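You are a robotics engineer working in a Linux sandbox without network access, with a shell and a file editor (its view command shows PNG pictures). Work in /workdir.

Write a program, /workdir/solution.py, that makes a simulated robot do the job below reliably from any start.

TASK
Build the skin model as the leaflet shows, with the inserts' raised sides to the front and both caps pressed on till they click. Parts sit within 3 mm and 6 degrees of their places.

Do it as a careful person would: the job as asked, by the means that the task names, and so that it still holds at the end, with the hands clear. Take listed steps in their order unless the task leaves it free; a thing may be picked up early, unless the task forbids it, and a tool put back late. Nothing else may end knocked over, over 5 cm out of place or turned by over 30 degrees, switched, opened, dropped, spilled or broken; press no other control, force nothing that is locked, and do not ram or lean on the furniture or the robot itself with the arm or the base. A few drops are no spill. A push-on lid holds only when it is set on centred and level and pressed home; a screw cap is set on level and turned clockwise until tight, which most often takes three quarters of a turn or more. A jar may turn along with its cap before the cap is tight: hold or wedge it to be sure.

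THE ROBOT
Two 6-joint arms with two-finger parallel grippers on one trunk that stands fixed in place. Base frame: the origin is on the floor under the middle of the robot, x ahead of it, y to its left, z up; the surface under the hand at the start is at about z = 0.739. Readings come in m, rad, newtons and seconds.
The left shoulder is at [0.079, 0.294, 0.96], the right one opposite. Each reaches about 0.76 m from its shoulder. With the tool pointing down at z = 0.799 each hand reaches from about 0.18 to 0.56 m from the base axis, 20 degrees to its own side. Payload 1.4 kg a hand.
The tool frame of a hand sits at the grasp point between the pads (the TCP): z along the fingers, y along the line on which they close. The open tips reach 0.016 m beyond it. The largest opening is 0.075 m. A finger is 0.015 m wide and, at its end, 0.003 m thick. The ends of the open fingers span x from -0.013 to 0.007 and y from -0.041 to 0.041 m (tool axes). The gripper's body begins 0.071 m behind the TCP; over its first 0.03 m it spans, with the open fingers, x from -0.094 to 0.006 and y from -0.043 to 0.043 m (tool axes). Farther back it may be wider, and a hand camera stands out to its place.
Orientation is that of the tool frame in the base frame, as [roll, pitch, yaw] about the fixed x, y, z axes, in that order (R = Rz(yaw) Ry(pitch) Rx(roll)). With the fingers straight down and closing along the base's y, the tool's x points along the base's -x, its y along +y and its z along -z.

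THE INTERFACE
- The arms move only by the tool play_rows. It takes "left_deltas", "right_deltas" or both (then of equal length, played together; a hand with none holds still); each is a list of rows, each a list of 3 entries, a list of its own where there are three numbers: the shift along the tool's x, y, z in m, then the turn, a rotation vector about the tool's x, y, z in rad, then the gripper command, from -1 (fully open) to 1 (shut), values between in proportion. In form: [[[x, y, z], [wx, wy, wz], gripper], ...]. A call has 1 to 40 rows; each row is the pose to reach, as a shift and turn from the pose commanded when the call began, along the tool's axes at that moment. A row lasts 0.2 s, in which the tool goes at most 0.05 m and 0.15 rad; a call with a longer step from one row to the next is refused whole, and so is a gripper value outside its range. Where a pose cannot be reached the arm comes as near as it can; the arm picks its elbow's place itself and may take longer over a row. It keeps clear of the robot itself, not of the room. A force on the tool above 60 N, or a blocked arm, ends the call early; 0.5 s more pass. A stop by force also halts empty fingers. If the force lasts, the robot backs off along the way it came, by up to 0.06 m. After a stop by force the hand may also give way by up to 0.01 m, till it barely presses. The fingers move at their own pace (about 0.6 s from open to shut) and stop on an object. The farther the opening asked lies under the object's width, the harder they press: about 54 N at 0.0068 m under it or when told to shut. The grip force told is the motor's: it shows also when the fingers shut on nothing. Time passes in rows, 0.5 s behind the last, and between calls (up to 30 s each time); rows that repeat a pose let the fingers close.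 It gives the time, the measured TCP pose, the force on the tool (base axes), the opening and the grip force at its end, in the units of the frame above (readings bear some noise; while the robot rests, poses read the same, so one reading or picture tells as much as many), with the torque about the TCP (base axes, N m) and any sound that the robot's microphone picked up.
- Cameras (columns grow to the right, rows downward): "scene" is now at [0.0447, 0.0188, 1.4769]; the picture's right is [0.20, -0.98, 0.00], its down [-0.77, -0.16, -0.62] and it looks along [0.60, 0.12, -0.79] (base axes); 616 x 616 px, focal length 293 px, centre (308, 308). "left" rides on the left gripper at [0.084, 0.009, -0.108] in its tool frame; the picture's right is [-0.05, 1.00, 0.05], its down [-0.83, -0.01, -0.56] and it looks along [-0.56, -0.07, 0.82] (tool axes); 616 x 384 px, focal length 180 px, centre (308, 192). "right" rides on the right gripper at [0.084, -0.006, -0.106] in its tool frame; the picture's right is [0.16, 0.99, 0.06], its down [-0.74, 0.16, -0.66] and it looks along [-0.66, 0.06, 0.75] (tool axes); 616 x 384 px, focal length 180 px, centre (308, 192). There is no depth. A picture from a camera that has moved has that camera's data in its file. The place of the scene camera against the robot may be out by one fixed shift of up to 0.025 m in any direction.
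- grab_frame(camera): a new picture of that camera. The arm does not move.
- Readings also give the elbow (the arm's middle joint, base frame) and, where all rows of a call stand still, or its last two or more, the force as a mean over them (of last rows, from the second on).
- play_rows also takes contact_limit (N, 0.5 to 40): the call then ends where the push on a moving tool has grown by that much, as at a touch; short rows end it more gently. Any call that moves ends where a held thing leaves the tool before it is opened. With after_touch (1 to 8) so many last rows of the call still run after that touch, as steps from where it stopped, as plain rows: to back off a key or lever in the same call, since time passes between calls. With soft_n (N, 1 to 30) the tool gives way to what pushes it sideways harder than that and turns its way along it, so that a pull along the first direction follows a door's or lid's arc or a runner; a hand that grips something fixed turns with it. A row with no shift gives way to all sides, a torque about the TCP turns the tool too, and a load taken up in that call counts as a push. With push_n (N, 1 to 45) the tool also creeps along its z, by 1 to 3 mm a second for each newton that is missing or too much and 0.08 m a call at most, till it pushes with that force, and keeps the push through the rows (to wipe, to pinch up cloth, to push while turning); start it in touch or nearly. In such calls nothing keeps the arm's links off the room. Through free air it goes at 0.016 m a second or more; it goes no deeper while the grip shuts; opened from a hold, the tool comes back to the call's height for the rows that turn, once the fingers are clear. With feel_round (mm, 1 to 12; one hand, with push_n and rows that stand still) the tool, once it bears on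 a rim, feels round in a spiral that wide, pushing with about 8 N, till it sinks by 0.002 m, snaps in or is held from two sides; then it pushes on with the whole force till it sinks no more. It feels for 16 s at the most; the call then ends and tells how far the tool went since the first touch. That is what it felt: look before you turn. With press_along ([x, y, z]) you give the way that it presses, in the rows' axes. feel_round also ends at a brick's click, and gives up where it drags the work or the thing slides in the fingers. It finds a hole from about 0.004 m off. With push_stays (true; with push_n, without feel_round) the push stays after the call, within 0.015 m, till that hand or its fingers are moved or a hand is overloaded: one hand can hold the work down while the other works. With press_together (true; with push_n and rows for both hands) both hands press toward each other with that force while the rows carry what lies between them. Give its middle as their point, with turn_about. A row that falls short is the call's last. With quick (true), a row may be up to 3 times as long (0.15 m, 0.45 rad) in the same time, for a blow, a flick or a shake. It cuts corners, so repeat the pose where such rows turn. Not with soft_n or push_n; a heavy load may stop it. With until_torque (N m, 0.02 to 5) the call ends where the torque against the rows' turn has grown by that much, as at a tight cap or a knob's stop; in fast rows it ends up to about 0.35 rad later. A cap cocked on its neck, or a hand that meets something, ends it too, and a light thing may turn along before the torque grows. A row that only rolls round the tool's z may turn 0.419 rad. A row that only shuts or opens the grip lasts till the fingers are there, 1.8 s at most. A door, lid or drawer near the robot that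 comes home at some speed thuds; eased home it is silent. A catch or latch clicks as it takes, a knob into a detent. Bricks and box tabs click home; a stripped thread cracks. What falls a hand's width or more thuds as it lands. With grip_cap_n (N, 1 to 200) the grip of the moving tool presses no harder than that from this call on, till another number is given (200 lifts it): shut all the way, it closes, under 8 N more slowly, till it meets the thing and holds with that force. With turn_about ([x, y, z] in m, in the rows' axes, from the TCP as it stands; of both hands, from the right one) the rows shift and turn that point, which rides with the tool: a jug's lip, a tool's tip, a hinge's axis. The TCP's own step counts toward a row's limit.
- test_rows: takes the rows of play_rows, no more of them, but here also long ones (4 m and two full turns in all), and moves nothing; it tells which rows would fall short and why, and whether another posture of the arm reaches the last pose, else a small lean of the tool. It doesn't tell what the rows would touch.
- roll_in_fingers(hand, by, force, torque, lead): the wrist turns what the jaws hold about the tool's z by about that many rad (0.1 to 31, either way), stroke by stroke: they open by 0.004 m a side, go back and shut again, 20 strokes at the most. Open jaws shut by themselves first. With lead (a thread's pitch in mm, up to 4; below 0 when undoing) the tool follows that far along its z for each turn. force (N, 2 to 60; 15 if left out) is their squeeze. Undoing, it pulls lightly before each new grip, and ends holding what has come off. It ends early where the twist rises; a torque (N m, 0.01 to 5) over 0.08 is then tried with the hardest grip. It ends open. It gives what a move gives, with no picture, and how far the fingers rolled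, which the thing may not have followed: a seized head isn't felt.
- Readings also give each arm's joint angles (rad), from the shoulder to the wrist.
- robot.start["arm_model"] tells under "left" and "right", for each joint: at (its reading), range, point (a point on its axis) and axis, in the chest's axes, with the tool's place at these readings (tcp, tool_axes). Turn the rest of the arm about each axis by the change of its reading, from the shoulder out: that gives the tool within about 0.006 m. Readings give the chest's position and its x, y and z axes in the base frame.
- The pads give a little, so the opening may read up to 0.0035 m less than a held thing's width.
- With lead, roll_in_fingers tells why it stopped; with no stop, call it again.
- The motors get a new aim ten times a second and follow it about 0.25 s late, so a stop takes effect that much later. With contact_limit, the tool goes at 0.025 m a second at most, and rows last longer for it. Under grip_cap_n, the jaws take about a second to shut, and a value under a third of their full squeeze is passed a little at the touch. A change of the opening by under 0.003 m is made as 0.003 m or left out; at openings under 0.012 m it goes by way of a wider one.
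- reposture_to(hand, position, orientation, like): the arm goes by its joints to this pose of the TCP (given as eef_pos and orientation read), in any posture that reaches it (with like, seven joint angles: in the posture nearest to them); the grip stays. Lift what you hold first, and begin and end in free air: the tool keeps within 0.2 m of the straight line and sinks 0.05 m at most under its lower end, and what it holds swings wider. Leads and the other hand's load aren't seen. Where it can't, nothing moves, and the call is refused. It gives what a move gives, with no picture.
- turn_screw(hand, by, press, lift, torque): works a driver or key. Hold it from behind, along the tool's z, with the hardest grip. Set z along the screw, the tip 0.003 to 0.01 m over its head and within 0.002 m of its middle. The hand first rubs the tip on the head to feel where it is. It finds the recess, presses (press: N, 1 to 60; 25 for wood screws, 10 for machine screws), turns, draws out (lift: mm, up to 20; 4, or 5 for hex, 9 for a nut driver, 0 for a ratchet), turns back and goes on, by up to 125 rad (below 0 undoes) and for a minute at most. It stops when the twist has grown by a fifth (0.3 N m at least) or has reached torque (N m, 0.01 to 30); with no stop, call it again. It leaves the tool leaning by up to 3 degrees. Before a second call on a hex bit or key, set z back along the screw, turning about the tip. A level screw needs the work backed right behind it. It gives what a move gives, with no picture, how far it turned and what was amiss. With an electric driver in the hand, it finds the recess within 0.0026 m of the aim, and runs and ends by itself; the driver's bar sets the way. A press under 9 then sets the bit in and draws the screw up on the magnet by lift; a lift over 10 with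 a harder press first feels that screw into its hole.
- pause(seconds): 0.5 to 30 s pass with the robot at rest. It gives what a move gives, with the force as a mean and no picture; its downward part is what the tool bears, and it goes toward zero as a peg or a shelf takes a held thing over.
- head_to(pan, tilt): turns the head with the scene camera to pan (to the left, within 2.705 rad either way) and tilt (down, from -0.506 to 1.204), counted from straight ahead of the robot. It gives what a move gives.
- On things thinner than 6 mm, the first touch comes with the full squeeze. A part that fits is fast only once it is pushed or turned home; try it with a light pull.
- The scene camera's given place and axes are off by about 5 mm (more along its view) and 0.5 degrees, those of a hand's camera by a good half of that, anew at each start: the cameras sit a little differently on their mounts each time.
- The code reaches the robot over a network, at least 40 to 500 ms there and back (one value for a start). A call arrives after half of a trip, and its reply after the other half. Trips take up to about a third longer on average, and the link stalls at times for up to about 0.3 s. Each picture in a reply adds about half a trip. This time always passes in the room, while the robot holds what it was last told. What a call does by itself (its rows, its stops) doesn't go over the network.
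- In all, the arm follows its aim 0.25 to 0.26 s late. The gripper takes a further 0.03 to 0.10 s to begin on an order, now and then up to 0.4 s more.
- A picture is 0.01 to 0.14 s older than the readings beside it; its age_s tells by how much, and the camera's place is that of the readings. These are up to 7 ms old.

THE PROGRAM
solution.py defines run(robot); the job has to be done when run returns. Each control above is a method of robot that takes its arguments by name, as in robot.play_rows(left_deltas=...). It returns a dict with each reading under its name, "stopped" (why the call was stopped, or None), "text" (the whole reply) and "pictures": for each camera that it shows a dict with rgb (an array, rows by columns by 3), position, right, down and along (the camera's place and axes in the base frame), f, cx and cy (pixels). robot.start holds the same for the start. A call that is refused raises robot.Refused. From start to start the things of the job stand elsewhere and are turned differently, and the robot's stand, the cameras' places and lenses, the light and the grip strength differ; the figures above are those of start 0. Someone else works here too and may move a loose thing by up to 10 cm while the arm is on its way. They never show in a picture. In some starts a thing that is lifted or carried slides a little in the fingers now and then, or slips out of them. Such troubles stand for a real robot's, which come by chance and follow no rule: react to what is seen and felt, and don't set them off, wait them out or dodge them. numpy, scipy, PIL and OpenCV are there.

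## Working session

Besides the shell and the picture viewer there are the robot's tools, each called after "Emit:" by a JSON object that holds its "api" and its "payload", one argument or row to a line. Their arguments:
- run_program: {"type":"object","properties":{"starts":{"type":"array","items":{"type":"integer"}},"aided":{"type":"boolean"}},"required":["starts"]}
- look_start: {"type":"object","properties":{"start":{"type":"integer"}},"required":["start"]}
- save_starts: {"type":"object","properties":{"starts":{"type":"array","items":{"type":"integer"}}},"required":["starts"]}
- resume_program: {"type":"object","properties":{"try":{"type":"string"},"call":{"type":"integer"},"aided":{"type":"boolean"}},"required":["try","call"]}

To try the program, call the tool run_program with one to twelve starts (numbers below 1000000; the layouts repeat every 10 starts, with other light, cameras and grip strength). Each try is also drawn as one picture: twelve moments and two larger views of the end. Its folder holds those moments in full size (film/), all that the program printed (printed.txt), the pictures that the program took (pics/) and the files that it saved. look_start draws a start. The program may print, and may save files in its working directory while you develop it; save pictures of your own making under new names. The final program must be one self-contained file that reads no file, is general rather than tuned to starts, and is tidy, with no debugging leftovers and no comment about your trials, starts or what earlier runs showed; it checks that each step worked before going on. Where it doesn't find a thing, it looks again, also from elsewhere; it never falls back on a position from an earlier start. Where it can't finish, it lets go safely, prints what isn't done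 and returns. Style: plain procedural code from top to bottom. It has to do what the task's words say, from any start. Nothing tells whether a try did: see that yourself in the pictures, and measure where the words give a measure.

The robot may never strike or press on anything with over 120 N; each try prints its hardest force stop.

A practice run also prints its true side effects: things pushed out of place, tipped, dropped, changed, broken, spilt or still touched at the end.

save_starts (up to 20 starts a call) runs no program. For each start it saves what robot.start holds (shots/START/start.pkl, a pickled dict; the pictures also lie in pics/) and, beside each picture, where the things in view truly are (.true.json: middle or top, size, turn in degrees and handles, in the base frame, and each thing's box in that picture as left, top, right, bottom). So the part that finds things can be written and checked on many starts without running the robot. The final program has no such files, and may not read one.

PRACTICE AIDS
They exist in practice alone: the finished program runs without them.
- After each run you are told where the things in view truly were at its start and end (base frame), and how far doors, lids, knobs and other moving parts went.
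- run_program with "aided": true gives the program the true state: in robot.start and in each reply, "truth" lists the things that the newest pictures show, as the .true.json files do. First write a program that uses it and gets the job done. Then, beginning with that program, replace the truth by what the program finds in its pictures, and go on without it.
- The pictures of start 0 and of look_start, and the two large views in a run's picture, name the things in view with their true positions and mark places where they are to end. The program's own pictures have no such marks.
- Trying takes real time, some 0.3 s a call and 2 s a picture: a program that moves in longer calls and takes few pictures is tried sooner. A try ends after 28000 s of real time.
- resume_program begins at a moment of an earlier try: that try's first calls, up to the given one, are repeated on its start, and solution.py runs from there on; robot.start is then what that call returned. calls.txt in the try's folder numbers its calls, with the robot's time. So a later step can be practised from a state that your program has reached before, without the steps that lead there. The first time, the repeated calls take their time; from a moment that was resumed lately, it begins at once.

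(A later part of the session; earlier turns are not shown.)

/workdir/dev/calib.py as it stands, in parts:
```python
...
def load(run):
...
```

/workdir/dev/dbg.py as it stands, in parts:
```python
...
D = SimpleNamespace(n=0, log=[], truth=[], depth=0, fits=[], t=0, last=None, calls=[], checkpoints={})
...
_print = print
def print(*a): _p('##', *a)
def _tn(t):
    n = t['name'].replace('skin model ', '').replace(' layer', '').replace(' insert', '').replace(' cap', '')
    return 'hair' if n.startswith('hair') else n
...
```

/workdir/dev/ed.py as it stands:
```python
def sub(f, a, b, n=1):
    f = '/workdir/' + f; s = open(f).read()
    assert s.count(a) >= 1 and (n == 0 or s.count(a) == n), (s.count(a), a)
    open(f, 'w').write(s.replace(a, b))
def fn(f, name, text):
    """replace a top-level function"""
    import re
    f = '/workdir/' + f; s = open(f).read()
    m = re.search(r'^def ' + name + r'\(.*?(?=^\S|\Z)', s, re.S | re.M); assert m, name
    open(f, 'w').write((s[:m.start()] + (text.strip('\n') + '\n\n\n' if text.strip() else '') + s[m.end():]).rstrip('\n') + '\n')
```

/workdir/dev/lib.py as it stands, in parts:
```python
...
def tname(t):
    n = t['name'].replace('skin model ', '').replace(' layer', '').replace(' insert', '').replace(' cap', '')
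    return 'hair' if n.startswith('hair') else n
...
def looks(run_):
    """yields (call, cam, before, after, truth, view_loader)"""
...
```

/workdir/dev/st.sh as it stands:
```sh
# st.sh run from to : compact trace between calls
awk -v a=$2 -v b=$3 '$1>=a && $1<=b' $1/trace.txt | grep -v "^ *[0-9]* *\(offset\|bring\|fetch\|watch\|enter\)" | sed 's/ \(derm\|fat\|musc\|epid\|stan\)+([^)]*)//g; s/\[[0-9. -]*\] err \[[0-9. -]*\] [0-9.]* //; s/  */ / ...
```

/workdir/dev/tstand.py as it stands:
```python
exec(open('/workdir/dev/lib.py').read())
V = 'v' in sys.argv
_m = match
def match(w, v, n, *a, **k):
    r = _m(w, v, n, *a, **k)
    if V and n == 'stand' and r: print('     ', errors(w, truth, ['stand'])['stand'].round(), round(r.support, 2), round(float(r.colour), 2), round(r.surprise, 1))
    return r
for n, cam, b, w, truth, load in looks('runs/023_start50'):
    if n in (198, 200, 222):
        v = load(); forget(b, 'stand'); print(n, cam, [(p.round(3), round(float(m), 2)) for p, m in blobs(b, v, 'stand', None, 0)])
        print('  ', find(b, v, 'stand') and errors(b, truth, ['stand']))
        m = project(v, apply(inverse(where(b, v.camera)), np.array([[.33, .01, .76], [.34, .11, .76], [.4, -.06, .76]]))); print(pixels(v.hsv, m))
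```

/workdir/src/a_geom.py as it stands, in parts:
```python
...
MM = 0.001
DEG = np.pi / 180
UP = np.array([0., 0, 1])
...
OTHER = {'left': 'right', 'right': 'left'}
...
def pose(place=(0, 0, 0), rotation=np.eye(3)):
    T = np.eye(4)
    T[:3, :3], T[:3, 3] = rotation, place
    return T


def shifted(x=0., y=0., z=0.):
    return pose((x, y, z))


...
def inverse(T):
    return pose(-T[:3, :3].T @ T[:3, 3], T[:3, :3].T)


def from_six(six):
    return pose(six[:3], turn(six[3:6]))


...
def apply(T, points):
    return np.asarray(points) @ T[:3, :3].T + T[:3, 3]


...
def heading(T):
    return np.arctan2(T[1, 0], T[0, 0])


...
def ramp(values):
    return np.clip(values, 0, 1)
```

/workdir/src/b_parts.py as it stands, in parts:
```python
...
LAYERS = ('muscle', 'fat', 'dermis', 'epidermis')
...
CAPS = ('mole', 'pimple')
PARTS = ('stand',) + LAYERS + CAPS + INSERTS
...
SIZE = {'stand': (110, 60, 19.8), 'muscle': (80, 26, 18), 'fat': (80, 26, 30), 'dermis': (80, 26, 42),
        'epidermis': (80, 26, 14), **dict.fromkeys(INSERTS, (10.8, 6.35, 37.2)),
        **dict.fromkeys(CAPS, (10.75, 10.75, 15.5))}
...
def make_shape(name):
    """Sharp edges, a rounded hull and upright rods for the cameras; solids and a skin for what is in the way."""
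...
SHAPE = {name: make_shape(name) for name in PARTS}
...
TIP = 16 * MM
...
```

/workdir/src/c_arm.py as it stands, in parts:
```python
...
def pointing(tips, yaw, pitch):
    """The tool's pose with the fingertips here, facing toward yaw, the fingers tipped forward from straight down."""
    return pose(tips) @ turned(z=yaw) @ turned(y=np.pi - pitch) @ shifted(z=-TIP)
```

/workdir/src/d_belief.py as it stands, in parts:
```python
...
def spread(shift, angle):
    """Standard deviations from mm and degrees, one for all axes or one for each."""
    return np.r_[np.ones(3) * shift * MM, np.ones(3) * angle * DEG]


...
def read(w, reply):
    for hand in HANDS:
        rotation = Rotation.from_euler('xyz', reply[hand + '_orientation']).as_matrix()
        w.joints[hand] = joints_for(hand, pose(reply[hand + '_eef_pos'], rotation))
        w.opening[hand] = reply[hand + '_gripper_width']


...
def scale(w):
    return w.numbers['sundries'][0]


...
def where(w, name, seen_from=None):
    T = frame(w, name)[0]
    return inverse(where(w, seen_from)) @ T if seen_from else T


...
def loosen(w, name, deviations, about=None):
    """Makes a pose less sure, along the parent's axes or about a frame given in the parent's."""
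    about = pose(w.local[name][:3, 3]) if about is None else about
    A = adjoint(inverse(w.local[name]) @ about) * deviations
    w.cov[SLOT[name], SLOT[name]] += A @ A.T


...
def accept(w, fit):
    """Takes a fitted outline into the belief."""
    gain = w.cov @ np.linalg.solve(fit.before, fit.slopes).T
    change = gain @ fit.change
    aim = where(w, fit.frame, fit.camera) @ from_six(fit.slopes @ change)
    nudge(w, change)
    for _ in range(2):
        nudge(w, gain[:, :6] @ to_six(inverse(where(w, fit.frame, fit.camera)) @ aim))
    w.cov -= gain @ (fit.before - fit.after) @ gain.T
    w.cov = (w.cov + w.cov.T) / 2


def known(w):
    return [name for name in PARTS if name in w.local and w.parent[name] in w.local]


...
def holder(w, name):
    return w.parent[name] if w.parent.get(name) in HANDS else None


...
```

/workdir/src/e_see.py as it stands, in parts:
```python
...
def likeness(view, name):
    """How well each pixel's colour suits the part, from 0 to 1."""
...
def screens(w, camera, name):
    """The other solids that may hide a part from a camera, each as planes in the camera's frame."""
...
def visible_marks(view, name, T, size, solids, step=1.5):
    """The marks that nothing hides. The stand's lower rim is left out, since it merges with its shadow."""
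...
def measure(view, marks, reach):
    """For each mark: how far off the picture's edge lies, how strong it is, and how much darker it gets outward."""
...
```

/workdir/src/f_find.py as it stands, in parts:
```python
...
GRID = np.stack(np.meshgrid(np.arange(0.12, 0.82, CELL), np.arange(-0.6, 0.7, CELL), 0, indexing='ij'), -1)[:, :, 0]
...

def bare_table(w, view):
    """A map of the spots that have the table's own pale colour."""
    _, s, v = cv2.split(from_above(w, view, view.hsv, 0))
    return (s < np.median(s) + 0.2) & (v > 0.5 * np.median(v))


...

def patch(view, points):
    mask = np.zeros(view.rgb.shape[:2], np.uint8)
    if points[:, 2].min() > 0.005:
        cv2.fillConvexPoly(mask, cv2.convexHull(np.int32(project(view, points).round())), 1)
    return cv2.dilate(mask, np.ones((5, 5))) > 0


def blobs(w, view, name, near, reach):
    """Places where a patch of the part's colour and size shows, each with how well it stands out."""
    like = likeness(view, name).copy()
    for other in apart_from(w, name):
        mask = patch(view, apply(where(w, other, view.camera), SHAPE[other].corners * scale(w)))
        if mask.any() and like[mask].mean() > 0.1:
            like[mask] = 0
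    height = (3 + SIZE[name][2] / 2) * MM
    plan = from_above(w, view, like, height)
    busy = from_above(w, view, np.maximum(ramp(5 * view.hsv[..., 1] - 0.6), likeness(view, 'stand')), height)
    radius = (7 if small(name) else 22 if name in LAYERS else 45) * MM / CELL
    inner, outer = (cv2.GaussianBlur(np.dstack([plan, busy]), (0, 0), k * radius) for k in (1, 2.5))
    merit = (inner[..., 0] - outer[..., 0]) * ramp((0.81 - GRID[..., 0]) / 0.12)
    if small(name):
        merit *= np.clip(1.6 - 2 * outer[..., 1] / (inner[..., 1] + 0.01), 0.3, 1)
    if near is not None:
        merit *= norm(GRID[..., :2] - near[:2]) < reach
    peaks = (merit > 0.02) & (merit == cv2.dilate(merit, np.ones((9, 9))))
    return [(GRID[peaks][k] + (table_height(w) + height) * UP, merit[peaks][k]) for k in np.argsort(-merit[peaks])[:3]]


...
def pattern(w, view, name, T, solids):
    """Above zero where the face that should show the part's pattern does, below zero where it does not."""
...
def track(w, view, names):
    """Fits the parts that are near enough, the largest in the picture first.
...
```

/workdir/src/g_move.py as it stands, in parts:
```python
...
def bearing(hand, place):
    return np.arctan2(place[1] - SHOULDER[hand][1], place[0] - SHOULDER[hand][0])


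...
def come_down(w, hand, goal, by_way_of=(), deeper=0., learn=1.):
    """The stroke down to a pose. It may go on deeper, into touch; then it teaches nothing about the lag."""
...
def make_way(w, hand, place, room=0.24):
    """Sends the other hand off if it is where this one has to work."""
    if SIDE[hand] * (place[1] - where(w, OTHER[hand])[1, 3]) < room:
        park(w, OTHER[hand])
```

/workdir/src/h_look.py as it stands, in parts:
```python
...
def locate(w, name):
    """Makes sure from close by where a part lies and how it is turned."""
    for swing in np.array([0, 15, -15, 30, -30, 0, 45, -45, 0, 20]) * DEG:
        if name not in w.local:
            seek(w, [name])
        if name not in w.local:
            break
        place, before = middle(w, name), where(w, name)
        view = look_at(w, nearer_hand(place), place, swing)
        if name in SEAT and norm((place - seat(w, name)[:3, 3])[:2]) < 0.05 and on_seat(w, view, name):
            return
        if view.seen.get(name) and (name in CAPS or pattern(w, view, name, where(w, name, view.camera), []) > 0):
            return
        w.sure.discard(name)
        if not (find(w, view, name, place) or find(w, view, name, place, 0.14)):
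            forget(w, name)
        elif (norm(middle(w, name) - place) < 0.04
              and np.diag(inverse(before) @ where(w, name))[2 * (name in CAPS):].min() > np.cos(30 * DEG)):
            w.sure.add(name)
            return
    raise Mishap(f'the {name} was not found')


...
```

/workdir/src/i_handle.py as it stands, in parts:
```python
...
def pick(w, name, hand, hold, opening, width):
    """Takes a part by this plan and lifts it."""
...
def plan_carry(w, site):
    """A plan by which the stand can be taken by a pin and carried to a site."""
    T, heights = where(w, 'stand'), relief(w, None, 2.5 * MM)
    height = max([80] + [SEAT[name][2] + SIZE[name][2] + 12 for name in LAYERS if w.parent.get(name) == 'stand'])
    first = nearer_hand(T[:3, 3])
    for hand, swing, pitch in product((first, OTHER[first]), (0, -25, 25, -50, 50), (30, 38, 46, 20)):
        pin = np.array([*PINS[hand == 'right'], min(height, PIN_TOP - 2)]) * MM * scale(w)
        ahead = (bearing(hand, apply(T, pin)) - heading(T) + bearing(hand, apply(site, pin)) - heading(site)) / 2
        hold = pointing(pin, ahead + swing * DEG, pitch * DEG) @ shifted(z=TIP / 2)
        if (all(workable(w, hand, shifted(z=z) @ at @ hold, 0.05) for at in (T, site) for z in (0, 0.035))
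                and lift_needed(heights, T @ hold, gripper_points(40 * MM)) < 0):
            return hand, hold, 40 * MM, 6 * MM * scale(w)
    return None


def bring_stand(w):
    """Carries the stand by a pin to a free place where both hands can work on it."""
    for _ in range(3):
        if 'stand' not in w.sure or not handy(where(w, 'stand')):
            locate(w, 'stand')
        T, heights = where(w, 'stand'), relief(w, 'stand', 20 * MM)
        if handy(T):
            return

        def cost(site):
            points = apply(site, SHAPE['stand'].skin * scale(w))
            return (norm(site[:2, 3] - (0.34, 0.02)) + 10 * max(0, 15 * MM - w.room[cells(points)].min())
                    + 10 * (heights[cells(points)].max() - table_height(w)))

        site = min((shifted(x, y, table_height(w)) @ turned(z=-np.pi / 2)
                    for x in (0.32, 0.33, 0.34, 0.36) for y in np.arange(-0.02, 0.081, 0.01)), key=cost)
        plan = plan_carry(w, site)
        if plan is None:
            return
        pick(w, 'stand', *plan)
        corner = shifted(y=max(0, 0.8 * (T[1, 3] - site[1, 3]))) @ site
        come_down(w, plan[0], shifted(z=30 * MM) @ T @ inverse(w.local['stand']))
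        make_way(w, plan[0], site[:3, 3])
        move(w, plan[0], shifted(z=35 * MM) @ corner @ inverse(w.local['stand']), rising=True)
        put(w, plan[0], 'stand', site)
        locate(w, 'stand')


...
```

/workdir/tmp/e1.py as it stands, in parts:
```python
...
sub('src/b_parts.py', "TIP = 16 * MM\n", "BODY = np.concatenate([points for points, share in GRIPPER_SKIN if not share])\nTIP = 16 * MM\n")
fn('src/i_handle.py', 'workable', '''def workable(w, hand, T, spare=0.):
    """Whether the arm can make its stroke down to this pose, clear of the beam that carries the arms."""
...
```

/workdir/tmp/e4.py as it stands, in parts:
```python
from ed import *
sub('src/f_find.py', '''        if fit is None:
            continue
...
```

View /workdir/t/a.png

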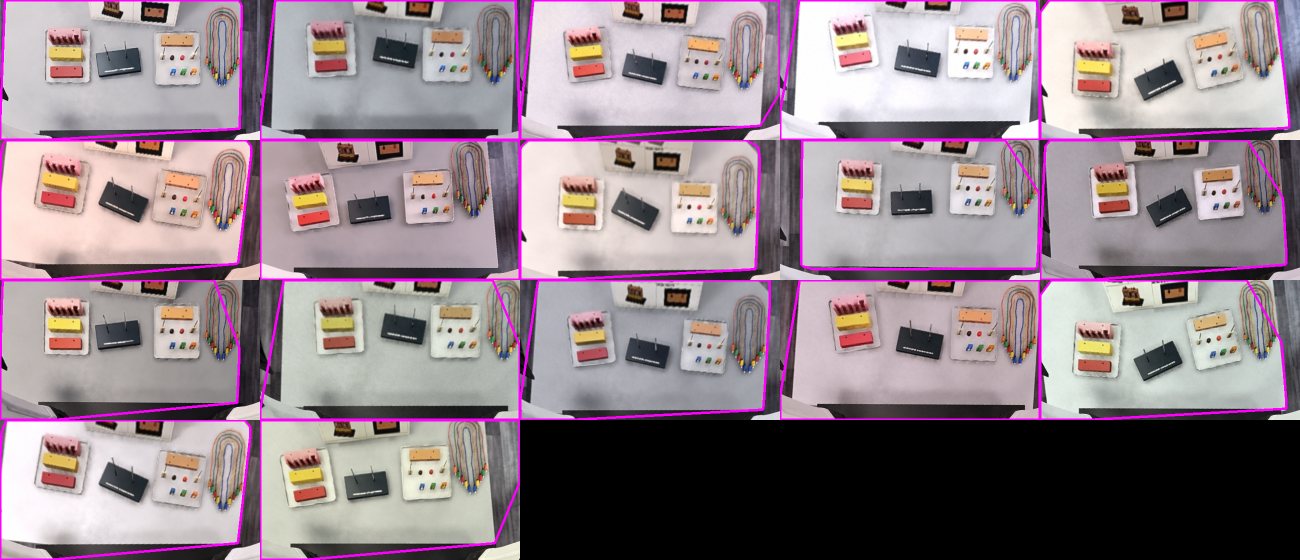

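```bash
cd /workdir && ./py - <<'EOF'
from ed import *
s = open('src/f_find.py').read(); a = s.index('def bare_table'); b = s.index('def patch('); open('src/f_find.py', 'w').write(s[:a] + s[b:])
sub('src/f_find.py', "    like = likeness(view, name).copy()\n", "    like = np.max([likeness(view, part) for part in PARTS if name in (part, w.parent.get(part))], axis=0)\n")
sub('src/f_find.py', " * ramp((0.81 - GRID[..., 0]) / 0.12)\n", " * ramp((INSET - 0.01) / 0.12)\n")
sub('src/f_find.py', "FLIPS =", "INSET = np.minimum(GRID - GRID[0, 0], GRID[-1, -1] - GRID)[..., :2].min(2)\nFLIPS =")
sub('src/h_look.py', """        if view.seen.get(name) and (name in CAPS or pattern(w, view, name, where(w, name, view.camera), []) > 0):
            return
""", """        if view.seen.get(name) and (name in CAPS or name in w.parent.values()
                                    or pattern(w, view, name, where(w, name, view.camera), []) > 0):
            return
""")
sub('src/i_handle.py', """    for hand, swing, pitch in product((first, OTHER[first]), (0, -25, 25, -50, 50), (30, 38, 46, 20)):""", """    for hand, swing, pitch in product((first, OTHER[first]), (0, -15, 15, -30, 30, -50, 50), (30, 38, 46, 20)):""")
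sub('src/i_handle.py', """        ahead = (bearing(hand, apply(T, pin)) - heading(T) + bearing(hand, apply(site, pin)) - heading(site)) / 2
        hold = pointing(pin, ahead + swing * DEG, pitch * DEG) @ shifted(z=TIP / 2)
""", """        hold = pointing(pin, (90 + swing) * DEG, pitch * DEG) @ shifted(z=TIP / 2)
""")
sub('src/i_handle.py', '''    """A plan by which the stand can be taken by a pin and carried to a site."""''', '''    """A plan for carrying the stand to a site by a pin, taken from the front so that the pads keep it from tipping."""''')
sub('src/i_handle.py', """        come_down(w, plan[0], shifted(z=30 * MM) @ T @ inverse(w.local['stand']))
        make_way(w, plan[0], site[:3, 3])
""", """        for _ in range(2):
            come_down(w, plan[0], shifted(z=35 * MM) @ T @ inverse(w.local['stand']))
""")
sub('src/i_handle.py', """        pick(w, 'stand', *plan)
""", """        make_way(w, plan[0], site[:3, 3])
        pick(w, 'stand', *plan)
""")
EOF
./py dev/tstand.py; cat > dev/carry1.py <<'EOF'
def fetch(w, name):
    o = []
    for n, c, b, a, tr in D.log:
        b = SimpleNamespace(**pickle.loads(b))
        o += [(n, c[0], t['yaw'], t['tilt']) for t in tr if _tn(t) == 'stand' and (holder(b, 'stand') or n == D.log[-1][0])]
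    _print(o); raise KeyboardInterrupt
EOF
./py dev/mk.py extra=dev/carry1.py; cat dev/mk.py | head -30
```

```text
198 left [(array([0.36, 0.03, 0.75]), 0.44), (array([0.69, 0.04, 0.75]), 0.31), (array([ 0.65, -0.37,  0.75]), 0.3)]
   {'stand': array([ 210.36, -398.3 ,    2.21,  -57.15,    0.06])}
[[210.15   0.43   0.09]
 [212.35   0.11   0.34]
 [ 47.02   0.77   0.7 ]]
200 scene [(array([0.37, 0.01, 0.75]), 0.47), (array([ 0.73, -0.07,  0.75]), 0.14), (array([ 0.26, -0.53,  0.75]), 0.12)]
   {'stand': array([-5.41,  0.49,  2.21,  0.02,  0.08])}
[[224.16   0.25   0.05]
 [208.46   0.15   0.32]
 [168.5    0.26   0.12]]
222 scene [(array([0.37, 0.01, 0.75]), 0.47), (array([ 0.73, -0.07,  0.75]), 0.15), (array([ 0.26, -0.53,  0.75]), 0.12)]
   {'stand': array([-5.94,  0.38,  2.28, -0.09,  0.08])}
[[220.98   0.27   0.05]
 [204.67   0.13   0.31]
 [153.8    0.25   0.13]]
# usage: mk.py [run=runs/011_start0] [step='nerve ending'] [stop=name]  -> builds debug solution
import sys, pickle, os
a = dict(x.split('=', 1) for x in sys.argv[1:])
s = ''
if 'run' in a:
    cp = pickle.load(open(a['run'] + '/log.pkl', 'rb'))['checkpoints']
    n = [n for n, (name, _) in cp.items() if name == a['step']][int(a.get('k', 0))]
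    import zlib, base64
    s += f"import zlib, base64\nRESUME = ({n}, zlib.decompress(base64.b64decode({base64.b64encode(zlib.compress(cp[n][1]))!r})), {a['step']!r})\n"
    print('resume at call', n)
if 'stop' in a: s += f"STOP_AT = {a['stop']!r}\n"
if 'extra' in a: s += open(a['extra']).read()
open('/workdir/tmp/opt.py', 'w').write(s)
os.system('cd /workdir && python dev/build.py dev/dbg.py tmp/opt.py')
```

Emit:
{"api": "run_program", "payload": {
  "starts": [50,53,59,31],
  "aided": true
}}

```text
start 50: the program ran to its end; ended at 95 s after 30 calls; force stops 0; side effects: none; picture: runs/024_start50/film.png
truly, at the start (base frame, m): skin model stand middle [0.517, 0.113, 0.803], turned -83.0 degrees; muscle layer middle [0.471, 0.369, 0.752], turned -90.0 degrees; fat layer middle [0.555, 0.368, 0.757], turned -92.0 degrees; dermis layer middle [0.64, 0.367, 0.763], turned -90.0 degrees; epidermis layer middle [0.625, -0.178, 0.75], turned -91.0 degrees; hair follicle insert middle [0.54, -0.104, 0.782], turned -86.0 degrees; oil gland insert middle [0.461, -0.254, 0.761], turned -93.0 degrees; sweat gland insert middle [0.461, -0.154, 0.761], turned -93.0 degrees; hair follicle insert middle [0.541, -0.253, 0.782], turned -91.0 degrees; nerve ending insert middle [0.461, -0.205, 0.761], turned -92.0 degrees; mole cap middle [0.54, -0.154, 0.751], turned -90.0 degrees; pimple cap middle [0.541, -0.204, 0.751], turned -90.0 degrees; blue plug middle [0.42, -0.415, 0.745], turned 82.0 degrees; blue plug middle [0.421, -0.389, 0.745], turned 83.0 degrees; yellow plug middle [0.445, -0.432, 0.745], turned -71.0 degrees; yellow plug middle [0.447, -0.373, 0.745], turned 84.0 degrees
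truly, at the end (base frame, m): skin model stand middle [0.343, 0.02, 0.803], turned -90.0 degrees; muscle layer middle [0.471, 0.369, 0.752], turned -90.0 degrees; fat layer middle [0.555, 0.368, 0.757], turned -92.0 degrees; dermis layer middle [0.64, 0.367, 0.763], turned -90.0 degrees; epidermis layer middle [0.625, -0.178, 0.75], turned -91.0 degrees; hair follicle insert middle [0.54, -0.104, 0.782], turned -86.0 degrees; oil gland insert middle [0.461, -0.254, 0.761], turned -93.0 degrees; sweat gland insert middle [0.461, -0.154, 0.761], turned -93.0 degrees; hair follicle insert middle [0.541, -0.253, 0.782], turned -91.0 degrees; nerve ending insert middle [0.461, -0.205, 0.761], turned -92.0 degrees; mole cap middle [0.54, -0.154, 0.751], turned -90.0 degrees; pimple cap middle [0.541, -0.204, 0.751], turned -90.0 degrees; insert tray middle [0.54, -0.179, 0.745], turned -90.0 degrees; layer tray middle [0.555, 0.368, 0.745], turned -91.0 degrees; orange plug middle [0.524, -0.328, 0.745], turned 84.0 degrees; green plug middle [0.498, -0.343, 0.745], turned -88.0 degrees
[(22, 'l', -83.0, 4), (30, 'r', -90.0, 0)]
MB 372 cpu 5 looks 7 []

start 53: the program ran to its end; ended at 84 s after 30 calls; force stops 0; side effects: none; picture: runs/024_start53/film.png
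truly, at the start (base frame, m): skin model stand middle [0.486, 0.006, 0.805], turned -101.0 degrees; muscle layer middle [0.5, 0.316, 0.753], turned -81.0 degrees; fat layer middle [0.582, 0.328, 0.759], turned -83.0 degrees; dermis layer middle [0.663, 0.34, 0.765], turned -81.0 degrees; epidermis layer middle [0.617, -0.264, 0.751], turned -94.0 degrees; hair follicle insert middle [0.537, -0.187, 0.784], turned -89.0 degrees; oil gland insert middle [0.455, -0.334, 0.762], turned -95.0 degrees; sweat gland insert middle [0.458, -0.233, 0.762], turned -95.0 degrees; hair follicle insert middle [0.532, -0.336, 0.784], turned -93.0 degrees; nerve ending insert middle [0.456, -0.284, 0.762], turned -94.0 degrees; mole cap middle [0.536, -0.236, 0.752], turned -92.0 degrees; pimple cap middle [0.534, -0.287, 0.752], turned -92.0 degrees; insert tray middle [0.535, -0.261, 0.746], turned -92.0 degrees; red plug middle [0.458, -0.434, 0.747], turned -81.0 degrees; green plug middle [0.484, -0.42, 0.747], turned -89.0 degrees; yellow plug middle [0.432, -0.449, 0.747], turned 82.0 degrees
truly, at the end (base frame, m): skin model stand middle [0.335, 0.009, 0.805], turned -91.0 degrees; muscle layer middle [0.5, 0.316, 0.753], turned -81.0 degrees; fat layer middle [0.582, 0.328, 0.759], turned -83.0 degrees; dermis layer middle [0.663, 0.34, 0.765], turned -81.0 degrees; epidermis layer middle [0.617, -0.264, 0.751], turned -94.0 degrees; hair follicle insert middle [0.537, -0.187, 0.784], turned -89.0 degrees; oil gland insert middle [0.455, -0.334, 0.762], turned -95.0 degrees; sweat gland insert middle [0.458, -0.233, 0.762], turned -95.0 degrees; hair follicle insert middle [0.532, -0.336, 0.784], turned -93.0 degrees; nerve ending insert middle [0.456, -0.284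, 0.762], turned -94.0 degrees; mole cap middle [0.536, -0.236, 0.752], turned -92.0 degrees; pimple cap middle [0.534, -0.287, 0.752], turned -92.0 degrees; insert tray middle [0.535, -0.261, 0.746], turned -92.0 degrees; layer tray middle [0.582, 0.328, 0.746], turned -82.0 degrees
[(22, 'r', -95.0, 4), (30, 'r', -91.0, 0)]
MB 353 cpu 4 looks 7 []

start 59: the program ran to its end; ended at 170 s after 57 calls; force stops 0; side effects: none; picture: runs/024_start59/film.png
truly, at the start (base frame, m): skin model stand middle [0.479, 0.059, 0.793], turned -62.0 degrees; muscle layer middle [0.483, 0.336, 0.743], turned -84.0 degrees; fat layer middle [0.565, 0.343, 0.749], turned -86.0 degrees; dermis layer middle [0.647, 0.35, 0.755], turned -85.0 degrees; epidermis layer middle [0.642, -0.181, 0.742], turned -85.0 degrees; hair follicle insert middle [0.552, -0.113, 0.773], turned -80.0 degrees; oil gland insert middle [0.492, -0.275, 0.752], turned -87.0 degrees; sweat gland insert middle [0.481, -0.173, 0.752], turned -87.0 degrees; hair follicle insert middle [0.569, -0.266, 0.773], turned -85.0 degrees; nerve ending insert middle [0.487, -0.224, 0.752], turned -86.0 degrees; mole cap middle [0.558, -0.164, 0.742], turned -84.0 degrees; pimple cap middle [0.563, -0.216, 0.742], turned -84.0 degrees; blue plug middle [0.478, -0.437, 0.737], turned 86.0 degrees; blue plug middle [0.476, -0.411, 0.737], turned 87.0 degrees; yellow plug middle [0.504, -0.451, 0.737], turned -61.0 degrees; red plug middle [0.53, -0.465, 0.737], turned -69.0 degrees
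truly, at the end (base frame, m): skin model stand middle [0.339, 0.018, 0.793], turned -91.0 degrees; muscle layer middle [0.483, 0.336, 0.743], turned -84.0 degrees; fat layer middle [0.565, 0.343, 0.749], turned -86.0 degrees; dermis layer middle [0.647, 0.35, 0.755], turned -85.0 degrees; epidermis layer middle [0.642, -0.181, 0.742], turned -85.0 degrees; hair follicle insert middle [0.552, -0.113, 0.773], turned -80.0 degrees; oil gland insert middle [0.492, -0.275, 0.752], turned -87.0 degrees; sweat gland insert middle [0.481, -0.173, 0.752], turned -87.0 degrees; hair follicle insert middle [0.569, -0.266, 0.773], turned -85.0 degrees; nerve ending insert middle [0.487, -0.224, 0.752], turned -86.0 degrees; mole cap middle [0.558, -0.164, 0.742], turned -84.0 degrees; pimple cap middle [0.563, -0.216, 0.742], turned -84.0 degrees; insert tray middle [0.561, -0.19, 0.737], turned -84.0 degrees; layer tray middle [0.565, 0.343, 0.737], turned -85.0 degrees
[(24, 'l', -89.0, 3), (49, 'l', -95.0, 0), (57, 'r', -91.0, 0)]
MB 363 cpu 6 looks 12 []

start 31: the program ran to its end; ended at 92 s after 30 calls; force stops 0; side effects: the hand isn't clear of skin stand; picture: runs/024_start31/film.png
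truly, at the start (base frame, m): skin model stand middle [0.557, 0.004, 0.81], turned -101.0 degrees; muscle layer middle [0.49, 0.319, 0.759], turned -86.0 degrees; fat layer middle [0.573, 0.323, 0.765], turned -88.0 degrees; dermis layer middle [0.656, 0.327, 0.771], turned -87.0 degrees; epidermis layer middle [0.633, -0.25, 0.757], turned -92.0 degrees; hair follicle insert middle [0.55, -0.17, 0.79], turned -87.0 degrees; oil gland insert middle [0.471, -0.329, 0.769], turned -94.0 degrees; sweat gland insert middle [0.472, -0.222, 0.769], turned -93.0 degrees; hair follicle insert middle [0.549, -0.329, 0.79], turned -91.0 degrees; nerve ending insert middle [0.471, -0.276, 0.769], turned -92.0 degrees; mole cap middle [0.55, -0.223, 0.758], turned -90.0 degrees; pimple cap middle [0.549, -0.276, 0.758], turned -90.0 degrees; blue plug middle [0.428, -0.503, 0.753], turned 82.0 degrees; blue plug middle [0.429, -0.477, 0.753], turned 84.0 degrees; yellow plug middle [0.453, -0.519, 0.753], turned -71.0 degrees; yellow plug middle [0.454, -0.461, 0.753], turned 84.0 degrees
truly, at the end (base frame, m): skin model stand middle [0.343, 0.018, 0.81], turned -91.0 degrees; muscle layer middle [0.49, 0.319, 0.759], turned -86.0 degrees; fat layer middle [0.573, 0.323, 0.765], turned -88.0 degrees; dermis layer middle [0.656, 0.327, 0.771], turned -87.0 degrees; epidermis layer middle [0.633, -0.25, 0.757], turned -92.0 degrees; hair follicle insert middle [0.55, -0.17, 0.79], turned -87.0 degrees; sweat gland insert middle [0.472, -0.222, 0.769], turned -93.0 degrees; hair follicle insert middle [0.549, -0.329, 0.79], turned -91.0 degrees; nerve ending insert middle [0.471, -0.276, 0.769], turned -92.0 degrees; mole cap middle [0.55, -0.223, 0.758], turned -90.0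 degrees; pimple cap middle [0.549, -0.276, 0.758], turned -90.0 degrees; insert tray middle [0.55, -0.25, 0.753], turned -90.0 degrees; layer tray middle [0.573, 0.323, 0.753], turned -87.0 degrees
[(22, 'r', -88.0, 4), (30, 'r', -91.0, 0)]
MB 372 cpu 4 looks 7 []
```

```bash
cd /workdir && awk '$1>=9 && $1<=50' runs/024_start59/trace.txt | sed 's/ \(derm\|fat\|musc\|epid\)+([^)]*)//g; s/  */ /g' | grep -v "park\|grip l [347]" | cut -c1-150 | head -48; ./py dev/tstand.py v | head -9
```

```text
 9 down r [ 251. -499. 996.] err [ 0.8 0.7 -0.5] 0.5 F [ 1. -2. 1.] 
 10 down l [496. 56. 868.] err [-2. -1. -0.2] 0.3 F [ 0. -1. 2.] 
 11 look l stan+(0.49 0.48 1.7 x2 n296)
 11 pick stand left
 12 down l [461. 114. 840.] err [ 0.1 0.8 -1.9] 0.3 F [-2. 1. -0.] 
 14 look l stan+(0.75 0.99 1.6 x2 n441)
 15 down l [462. 109. 814.] err [ 0.2 -1.9 1.8] 0.5 F [ 0. -0. 1.] 
 16 down l [463. 110. 811.] err [ 1.9 -0.7 -0.6] 0.3 F [-2. 1. 2.] 
 17 down l [461. 112. 814.] err [-0.6 1. 1.6] 0.3 F [0. 1. 1.] 
 18 grip l 0 5.1
 19 move l [457. 114. 818.] err [ -4.4 2.2 -19.6] 1.7 F [ 1. -0. -8.] 
 20 down l [443. 124. 824.] err [-17.8 10.8 -21.3] 5.5 F [ 1. -1. -2.] 
 21 down l [451. 119. 833.] err [-10.3 5.2 -12.1] 3.2 F [ 0. -0. -7.] 
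 22 move l [337. 109. 850.] err [-0.2 4.4 4.5] 1.8 F [ 2. -2. -10.] 
 22 put left stand
 23 down l [335. 67. 838.] err [-2.8 4.4 2.1] 0.9 F [-1. -1. -8.] 
 24 look l stan+(0.94 1.00 1.1 x2 n431)
 25 down l [343. 62. 819.] err [ 4.1 -0.9 1.3] 0.8 F [-1. -1. -8.] 
 26 move l [344. 61. 817.] err [ 4.7 -1.7 6.9] 1.2 F [-1. 0. -1.] 
 27 move l [344. 62. 815.] err [ 4.5 -0.9 7.9] 1.3 F [-2. 0. 2.] 
 27 let_go left
 28 grip l 29 29.1
 29 move l [349. 58. 850.] err [1. 1.3 2.2] 0.3 F [ 0. -2. -1.] 
 29 locate stand
 30 down l [252. 500. 996.] err [ 2.1 -0.3 -0.5] 0.1 F [3. 2. 1.] 
 31 down r [352. 32. 888.] err [ 1.8 -0.1 2.7] 0.7 F [ 0. -1. 1.] 
 32 look r stan-(0.30 0.81 5.9 x4 n327)
 32 find stand True [275. 86. 743.] -89 0 ([0.282, 0.083, 0.793], -90.0, 0)
 33 down r [ 250. -499. 996.] err [0.5 1.4 0.3] 0.6 F [ 0. -1. 1.] 
 34 down l [297. 83. 892.] err [-0.5 2.3 0.8] 0.3 F [-0. -1. 1.] 
 36 look l
 36 find stand True [272. 90. 743.] -89 0 ([0.282, 0.083, 0.793], -90.0, 0)
 36 locate stand
 37 down l [293. 79. 891.] err [ 0.2 0.1 -0.1] 0.4 F [-1. -0. 2.] 
 38 look l stan+(0.94 1.00 1.7 x2 n299)
 38 pick stand left
 39 down l [280. 133. 848.] err [ 0.8 -1.6 -1. ] 0.3 F [-1. -1. 1.] 
 41 look l stan+(0.96 0.99 2.7 x2 n239)
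 42 down l [279. 132. 816.] err [-0.5 -1.2 -0.8] 0.2 F [-0. -0. 2.] 
 43 grip l 0 5.3
 44 move l [260. 152. 825.] err [-18.8 19.8 -16.6] 6.2 F [ 0. -1. -12.] 
 45 down l [260. 156. 832.] err [-20.1 21.6 -19. ] 7.3 F [-1. -1. -7.] 
 46 down l [276. 140. 849.] err [-4.1 5.8 -1.9] 1.5 F [-1. -0. -7.] 
 47 move l [338. 120. 853.] err [-1.2 -0.3 2.3] 0.6 F [ -0. 1. -10.] 
 47 put left stand
 48 down l [337. 64. 836.] err [-2.4 -0.7 -4.7] 0.9 F [-0. -0. -7.] 
 49 look l stan+(0.65 0.87 1.8 x2 n221)
 50 down l [337. 65. 824.] err [-1.4 -0.6 -0.8] 0.2 F [-0. 0. -7.] 
198 left [(array([0.36, 0.03, 0.75]), 0.44), (array([0.69, 0.04, 0.75]), 0.31), (array([ 0.65, -0.37,  0.75]), 0.3)]
      [-7.  8.  2. -6.  0.] 0.54 0.67 1.4
      [-10.  -5.   2.   6.   0.] 0.39 0.45 1.5
      [ 296.   -9.    2. -102.    0.] 0.44 0.13 3.5
      [296.  -9.   2.  78.   0.] 0.86 0.14 3.6
      [ 255. -406.    2.  -54.    0.] 0.78 0.91 3.8
      [ 255. -406.    2.  126.    0.] 0.75 0.88 2.5
      [ 213. -404.    2.  124.    0.] 0.83 0.85 2.7
      [ 213. -404.    2.  -56.    0.] 0.94 0.91 0.7
```

```bash
cd /workdir && ./py - <<'EOF'
exec(open('/workdir/dev/lib.py').read())
for r in ('023_start59', '024_start59'):
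  L = pickle.load(open(f'runs/{r}/log.pkl', 'rb'))['looks']; last = None
  for n, c, b, a, tr in L[:30]:
    for t in tr:
        if tname(t) == 'stand' and (t['centre'], t['yaw']) != last: last = t['centre'], t['yaw']; print(n, last, end=' ')
  print()
EOF
./py dev/ev.py runs/023_start5[1-9] | sed 's/[0-9]*[lr] held stand[^;]*;//g; s/[0-9]* moved \(dermis\|mole\|pimple\|fat\)[^;]*;//g' | cut -c1-420; ls runs/024_start59/film
```

```text
4 ([0.479, 0.059, 0.793], -62.0) 21 ([0.354, 0.023, 0.805], -55.0) 29 ([0.371, 0.019, 0.793], -59.0) 45 ([0.343, 0.022, 0.806], -87.0) 53 ([0.342, 0.017, 0.793], -92.0) 
4 ([0.479, 0.059, 0.793], -62.0) 24 ([0.332, 0.021, 0.812], -89.0) 32 ([0.282, 0.083, 0.793], -90.0) 49 ([0.333, 0.018, 0.811], -95.0) 57 ([0.339, 0.018, 0.793], -91.0) 
023_start51 pecks [0, 1, 1, 1, 1, 1, 1, 1, 1, 1, 1] looks [11, 9, 11, 12, 11, 10, 9, 9, 11, 10, 9]
    161l held sweat [-1.2 -0.1 -3.1] [ 0.1 -0.5 -0.1]; 249 moved epidermis [-55. 1. 0.] 0.0;  249 moved pimple [-7. 0. 0.] 1.0
023_start52 pecks [1, 1, 1, 1, 1, 2, 1, 1, 1, 1, 1] looks [15, 13, 11, 9, 9, 9, 9, 11, 9, 9, 9]
    73r held fat [-2. 0.1 -0.9] [-0.8 0.2 0.5]; 76l held fat [2. 0.1 0.9] [ 0.2 -0.2 -0.4]; 98 moved dermis [-39. -4. 0.] 0.0
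023_start53 pecks [1, 1, 1, 1, 1, 1, 1, 1, 1, 1, 1] looks [24, 9, 13, 9, 11, 11, 12, 9, 13, 9, 11]
     298 moved epidermis [-51. -2. 0.] 0.0;    307 moved pimple [-8. 0. 0.] 4.0
023_start54 pecks [2, 1, 1, 1, 1, 1, 1, 1, 1, 1, 1] looks [17, 11, 11, 9, 9, 9, 9, 9, 11, 9, 9]
    62r held muscl [ 2. 0.7 -2.3] [-1.5 1.1 0.3]; 65l held muscl [-2. -0.4 2.3] [ 0.6 -1. -0.2]; 151l held nerve [-0.5 -0. -2.4] [-0. -0.8 -0.1]; 175l held sweat [-0.6 -0.1 -4. ] [ 0.1 -1.3 -0.1]; 261 moved epidermis [-48. -12. 0.] 0.0;   322l held pimpl [0.1 0. 3.7] [ 0.2 -0.5 -0. ]; 325r held pimpl [-0.7 0.1 -2.9] [ 0.1 -0.1 -0. ]
023_start55 pecks [1, 6, 1, 1, 1, 1, 1, 1, 1, 1, 1] looks [17, 17, 13, 9, 9, 11, 9, 11, 13, 10, 14]
    84r held fat [-2.7 0.2 -1.8] [-0.4 -0.6 0.8]; 87l held fat [ 2.6 -0.2 1.8] [ 0.3 0.6 -0.8]; 88r held fat [-3.1 0.7 -2.7] [-0.8 -0.7 0.8]; 95l held fat [ 3. -0.6 2.8] [ 0.7 0.5 -0.8]; 96r held fat [ 0.2 0.9 -4.2] [-1. -1.4 0.3]; 99l held fat [-0.1 -0.7 4.1] [ 0.7 1.4 -0.3]; 100r held fat [-1.3 0.4 -2.1] [-0.9 -0.3 0.2]; 106l held fat [ 1.3 -0.2 2.1] [ 0.5 0.2 -0.2]; 121 moved dermis [-66. 10. 0.] -1.0
023_start56 pecks [1, 1, 1, 1, 1, 1, 1, 1, 1, 1, 1] looks [13, 9, 11, 11, 9, 9, 9, 9, 12, 13, 9]
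     247 moved epidermis [-60. -11. 0.] -1.0;   260r held epide [-3.4 -0.1 0.6] [-0.6 -0.1 -0.5];   284l held mole [-4.3 -0. 3.8] [-0.5 0.8 0.2]; 288l held mole [ 2.1 -0. -0.9] [0.1 0.4 0. ]
023_start57 pecks [1, 1, 1, 1, 1, 1, 1, 1, 1, 1, 1] looks [16, 13, 13, 9, 13, 10, 9, 11, 11, 10, 10]
   10 moved stand [-66. -42. 0.] 6.0;  78l held fat [0.8 0. 5. ] [ 0. -1.6 -0. ]; 104l held dermi [ 0.9 2.7 -1. ] [ 0.3 0.2 11.5]; 109r held dermi [-2.4 -0.6 -0.1] [ 0.8 -0.6 0.1]; 112l held dermi [2.3 0.3 0.2] [-0.2 0.5 -0. ]
023_start58 pecks [1, 1, 1, 1, 1, 1, 1, 1, 1, 1, 1] looks [19, 11, 13, 11, 11, 9, 9, 15, 13, 10, 11]
    41r held muscl [-5.7 0.8 0.3] [-2. 0.1 0.9]; 44l held muscl [ 5.7 -0.6 -0.1] [ 1. -0.1 -0.6];  83l held fat [ 0.5 -0. 4.7] [ 0.3 -1.9 -0.2];  282 moved epidermis [-90. 7. 0.] -1.0;    311 moved pimple [-8. 1. 0.] 2.0
023_start59 pecks [2, 1, 1, 1, 1, 1, 1, 1, 1, 1, 1] looks [18, 9, 19, 13, 11, 9, 9, 9, 13, 13, 11]
       303 moved epidermis [-61. -4. 0.] -1.0;   312r held epide [-3.5 -1.3 0.6] [ 1.8 -0.2 7.4]; 312 moved pimple [-8. 5. 0.] 38.0
00_0s.png
01_12s.png
02_28s.png
03_46s.png
04_59s.png
05_72s.png
06_79s.png
07_99s.png
08_114s.png
09_132s.png
10_148s.png
11_170s.png
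```

```bash
cd /workdir && ./py - <<'EOF'
exec(open('/workdir/dev/lib.py').read())
d = pickle.load(open('runs/024_start59/log.pkl', 'rb')); calls = {c[0]: c for c in d['calls']}
r = calls[29][3]; T = pose(r['left_eef_pos'], Rotation.from_euler('xyz', r['left_orientation']).as_matrix())
print(r['time_s'], calls[30][3]['time_s'], calls[31][3]['time_s'], apply(T, TIP * UP) * 1000)
for row in calls[30][2]['left_deltas'][:10]: print((apply(T @ from_six(np.r_[row[0], row[1]]), TIP * UP) * 1000).round(), end=' ')
r = calls[30][3]; T = pose(r['right_eef_pos'], Rotation.from_euler('xyz', r['right_orientation']).as_matrix()); print()
for row in calls[31][2]['right_deltas'][-16:]: print((apply(T @ from_six(np.r_[row[0], row[1]]), TIP * UP) * 1000).round(), end=' ')
EOF
./py dev/ov.py runs/023_start55 t/a.png 3 "b88:fat,110" "88:fat,110"
```

```text
82.2 90.8 98.5 [364.36  34.44 842.35]
[365.  35. 855.] [365.  36. 872.] [365.  36. 885.] [363.  46. 887.] [361.  56. 890.] [359.  68. 893.] [356.  82. 896.] [354.  97. 900.] [350. 113. 904.] [347. 129. 908.] 
[336. -86. 920.] [340. -64. 916.] [344. -44. 913.] [348. -24. 910.] [352.  -7. 907.] [355.   9. 904.] [358.  23. 902.] [360.  34. 900.] [367.  28. 905.] [367.  28. 905.] [363.  31. 889.] [358.  32. 874.] [358.  32. 870.] [358.  32. 866.] [358.  32. 862.] [358.  32. 862.] 
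```

View /workdir/t/a.png

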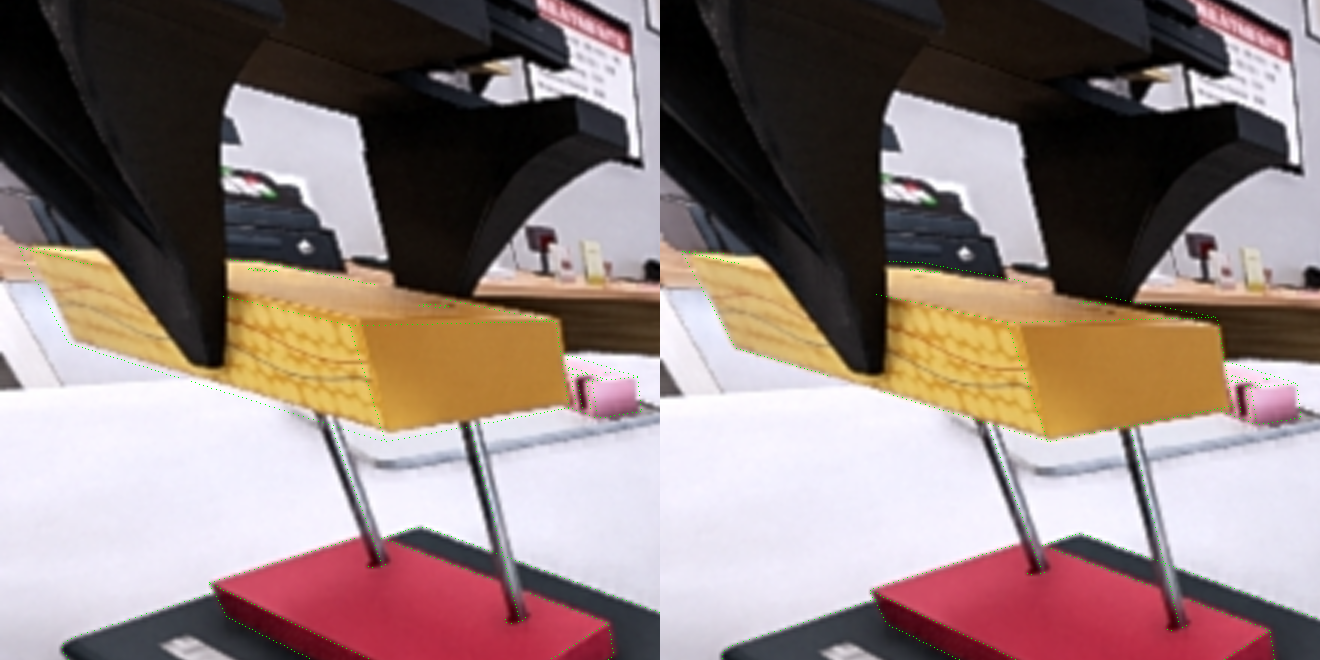

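```bash
cd /workdir && cat > dev/tsize.py <<'EOF'
exec(open('/workdir/dev/lib.py').read())
import multiprocessing as mp
S0 = dict(SIZE); dh = np.array([-3, -2, -1, 0, 1])
def job(r):
    out = {}; cnt = {}
    for n, cam, b, w, truth, load in looks(r):
        for name in LAYERS:
            if holder(b, name) and cam == OTHER[holder(b, name)] and name not in out:
                v = load(); track(b, v, [k for k in known(b) if k in b.sure and k != name]); loosen(b, name, spread(3, 1.5)); row = []
                for d in dh:
                    SIZE[name] = (*S0[name][:2], S0[name][2] + d); SHAPE[name] = make_shape(name)
                    row.append(max(match(b, v, name).support for _ in range(2)))
                SIZE[name] = S0[name]; SHAPE[name] = make_shape(name); out[name] = row
                if name == 'fat': out['size'] = [t['size'] for t in truth if tname(t) == 'fat'], round(scale(b), 3)
    return r, out
A = {}
for r, out in mp.Pool(2).imap(job, sorted(glob.glob('runs/02[23]*'))):
    if r[-2] == '5': print(r[-2:], np.array(out['fat']), out['size'])
    for k in LAYERS: k in out and A.setdefault(k, []).append(out[k])
for k in A: print(k, np.mean(A[k], 0))
EOF
./py dev/tsize.py
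```

```text
50 [0.63 0.68 0.82 0.82 0.78] ([[0.155, 0.05, 0.029]], np.float64(0.965))
51 [0.56 0.56 0.81 0.77 0.63] ([[0.151, 0.049, 0.028]], np.float64(0.948))
52 [0.45 0.49 0.56 0.67 0.64] ([[0.152, 0.049, 0.028]], np.float64(0.944))
53 [0.56 0.69 0.89 0.66 0.63] ([[0.157, 0.051, 0.029]], np.float64(0.975))
54 [0.62 0.58 0.53 0.63 0.7 ] ([[0.156, 0.051, 0.029]], np.float64(0.969))
55 [0.49 0.49 0.47 0.78 0.77] ([[0.157, 0.051, 0.029]], np.float64(0.98))
56 [0.53 0.59 0.63 0.69 0.72] ([[0.148, 0.048, 0.028]], np.float64(0.925))
57 [0.5  0.5  0.7  0.71 0.58] ([[0.155, 0.05, 0.029]], np.float64(0.966))
58 [0.55 0.47 0.59 0.71 0.77] ([[0.149, 0.048, 0.028]], np.float64(0.931))
59 [0.54 0.68 0.88 0.85 0.74] ([[0.149, 0.048, 0.028]], np.float64(0.934))
muscle [0.58 0.59 0.76 0.81 0.69]
fat [0.54 0.58 0.72 0.75 0.68]
dermis [0.74 0.78 0.84 0.86 0.8 ]
epidermis [0.55 0.62 0.7  0.77 0.68]
```

```bash
cd /workdir && ./py dev/replay.py -v n=108 runs/023_start55 | awk '$1>=78' | sed 's/\(derm\|epid\|musc\)([^)]*) //g' | cut -c1-150 | head -16; sh dev/st.sh runs/023_start55 84 108 | grep down; cat > tmp/z.py <<'EOF'
exec(open('/workdir/dev/lib.py').read())
for n, cam, b, w, truth, load in looks('runs/023_start55'):
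    if n == 88:
        v = load(); m = visible_marks(v, 'fat', where(w, 'fat', v.camera), scale(w), screens(w, v.camera, 'fat')); off, st, dk = measure(v, m, 3)
        for l in np.unique(m['line']):
            k = m['line'] == l
            if k.sum() > 5: print(l, (m['point'][k].mean(0) / MM / scale(w)).round(), k.sum(), np.percentile(off[k], [20, 50, 80]).round(1), st[k].mean().round())
EOF
./py tmp/z.py
```

```text
79 l fat(0.97 0.74 0.8 x2) stan(1.00 1.00 2.8 x2)  [-1.7  0.5 -0.2 -0.  -0.5]
80 r fat(0.83 0.77 0.9 x2) stan(0.98 0.95 1.6 x2)  [-0.6  0.6  0.3 -0.  -0.4]
83 l fat(0.97 0.74 0.8 x2) stan(1.00 1.00 2.7 x2)  [-0.8 -0.5 -0.1  0.9  0.1]
84 r fat(0.65 0.65 2.5 x4) stan(0.98 0.96 2.1 x2)  [-0.9 -1.3  2.   0.6 -0.1]
87 l fat(0.97 0.74 3.0 x3) stan(0.99 1.00 1.6 x2)  [-0.4 -2.  -2.2  0.9 -0.3]
88 r fat(0.65 0.67 2.2 x4) stan(0.98 0.96 1.9 x2)  [-2.3 -3.2  1.9  0.1 -1.8]
95 l fat(0.97 0.73 3.5 x3) stan(1.00 1.00 2.1 x2)  [-2.3 -0.6 -0.2  1.  -0.2]
96 r fat(0.62 0.66 2.1 x4) stan(0.98 0.96 1.9 x2)  [-1.3 -2.2  2.1  0.8 -1.1]
99 l fat(0.98 0.74 2.9 x3) stan(1.00 1.00 1.0 x2)  [-2.  -0.3 -0.9  0.2 -1.1]
100 r fat(0.63 0.66 1.8 x4) stan(0.98 0.96 1.5 x2)  [-1.2 -1.7  1.5  0.1 -2. ]
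106 l fat(0.96 0.72 3.4 x3) stan(1.00 1.00 3.0 x2)  [-3.4 -1.  -0.1  0.  -0.8]
107 r fat(0.82 0.80 3.4 x4) stan(0.97 0.95 2.1 x2)  [-0.5 -0.1  0.4 -0.1  0.8]
unseen {}
muscle 3 mean [-1.18 -1.32  0.9   0.39 -1.04] sd [0.94 1.73 1.15 0.36 1.21]
stan 0.960/1.61 musc 0.901/1.72 fat 0.872/1.97 derm 0.764/1.36 epid 0.890/0.82
 85 down l F [ 0. 0. -0.] rel [-0.2 0.9 6.3 0. -0.1 -0.1] 
 86 down l F [-0. -1. 1.] rel [-0.6 -1.1 5. -0.1 -0.2 -0.1] 
 89 down l F [ 2. -5. 9.] rel [ 0.5 0.5 3. 0.1 -0.2 0.2] deeper
 90 down l F [-1. 0. -0.] rel [-0.5 0.1 6.3 -0.1 -0.1 -0.1] 
 91 down l F [ 1. -4. 10.] rel [ 0.8 0.1 2.7 0.3 -0.3 0.1] deeper
 92 down l F [-1. 0. 0.] rel [0. 0. 5.9 0.1 0.1 0.3] 
 93 down l F [ 2. -1. 10.] rel [-0.4 0.7 2.6 0.2 -0.2 0.1] deeper
 94 down l F [-0. -1. 0.] rel [ 0.3 -0.2 7.1 -0. -0.1 -0. ] 
 97 down l F [-0. -1. -0.] rel [-0.6 -0.3 5.1 -0.1 -0.1 -0.1] 
 98 down l F [ 0. -0. 0.] rel [ 0.8 0.4 6.5 0.1 -0. 0.1] 
 101 down l F [ 1. -2. 8.] rel [ 0.6 1.5 2.2 0.7 -0.4 -0.2] deeper
 102 down l F [ 0. -0. -0.] rel [-0.5 1.5 5.7 -0. 0.1 -0.2] 
 103 down l F [ 2. -2. 9.] rel [ 0.5 1.2 1.5 0.4 -0.8 0.6] deeper
 104 down l F [ 0. -1. 1.] rel [ 0.3 0.2 6.6 0.1 -0.2 0.3] 
 105 down l F [-1. -2. 0.] rel [ 0.2 -1.6 -12.5 -0.5 -0.2 -0.5] deeper
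0 [  6. -26.  30.] 42 [-0.5  0.3  1.3] 70.0
1 [  2. -26.   0.] 60 [-0.5 -0.2  0.1] 78.0
2 [-80. -26.  15.] 24 [-1.  -0.6 -0. ] 48.0
3 [80. -0. 30.] 47 [-1.4 -0.6  1.1] 68.0
4 [80.  0.  0.] 42 [0.1 0.8 1.4] 100.0
5 [ 80. -26.  15.] 28 [-0.6  0.   0.8] 28.0
6 [-2. 26. 30.] 49 [-2.3 -1.9  0.9] 132.0
7 [80. 26. 15.] 20 [-0.6 -0.   0.4] 89.0
8 [-80.   2.  30.] 18 [-2.1 -1.9 -0.4] 141.0
```

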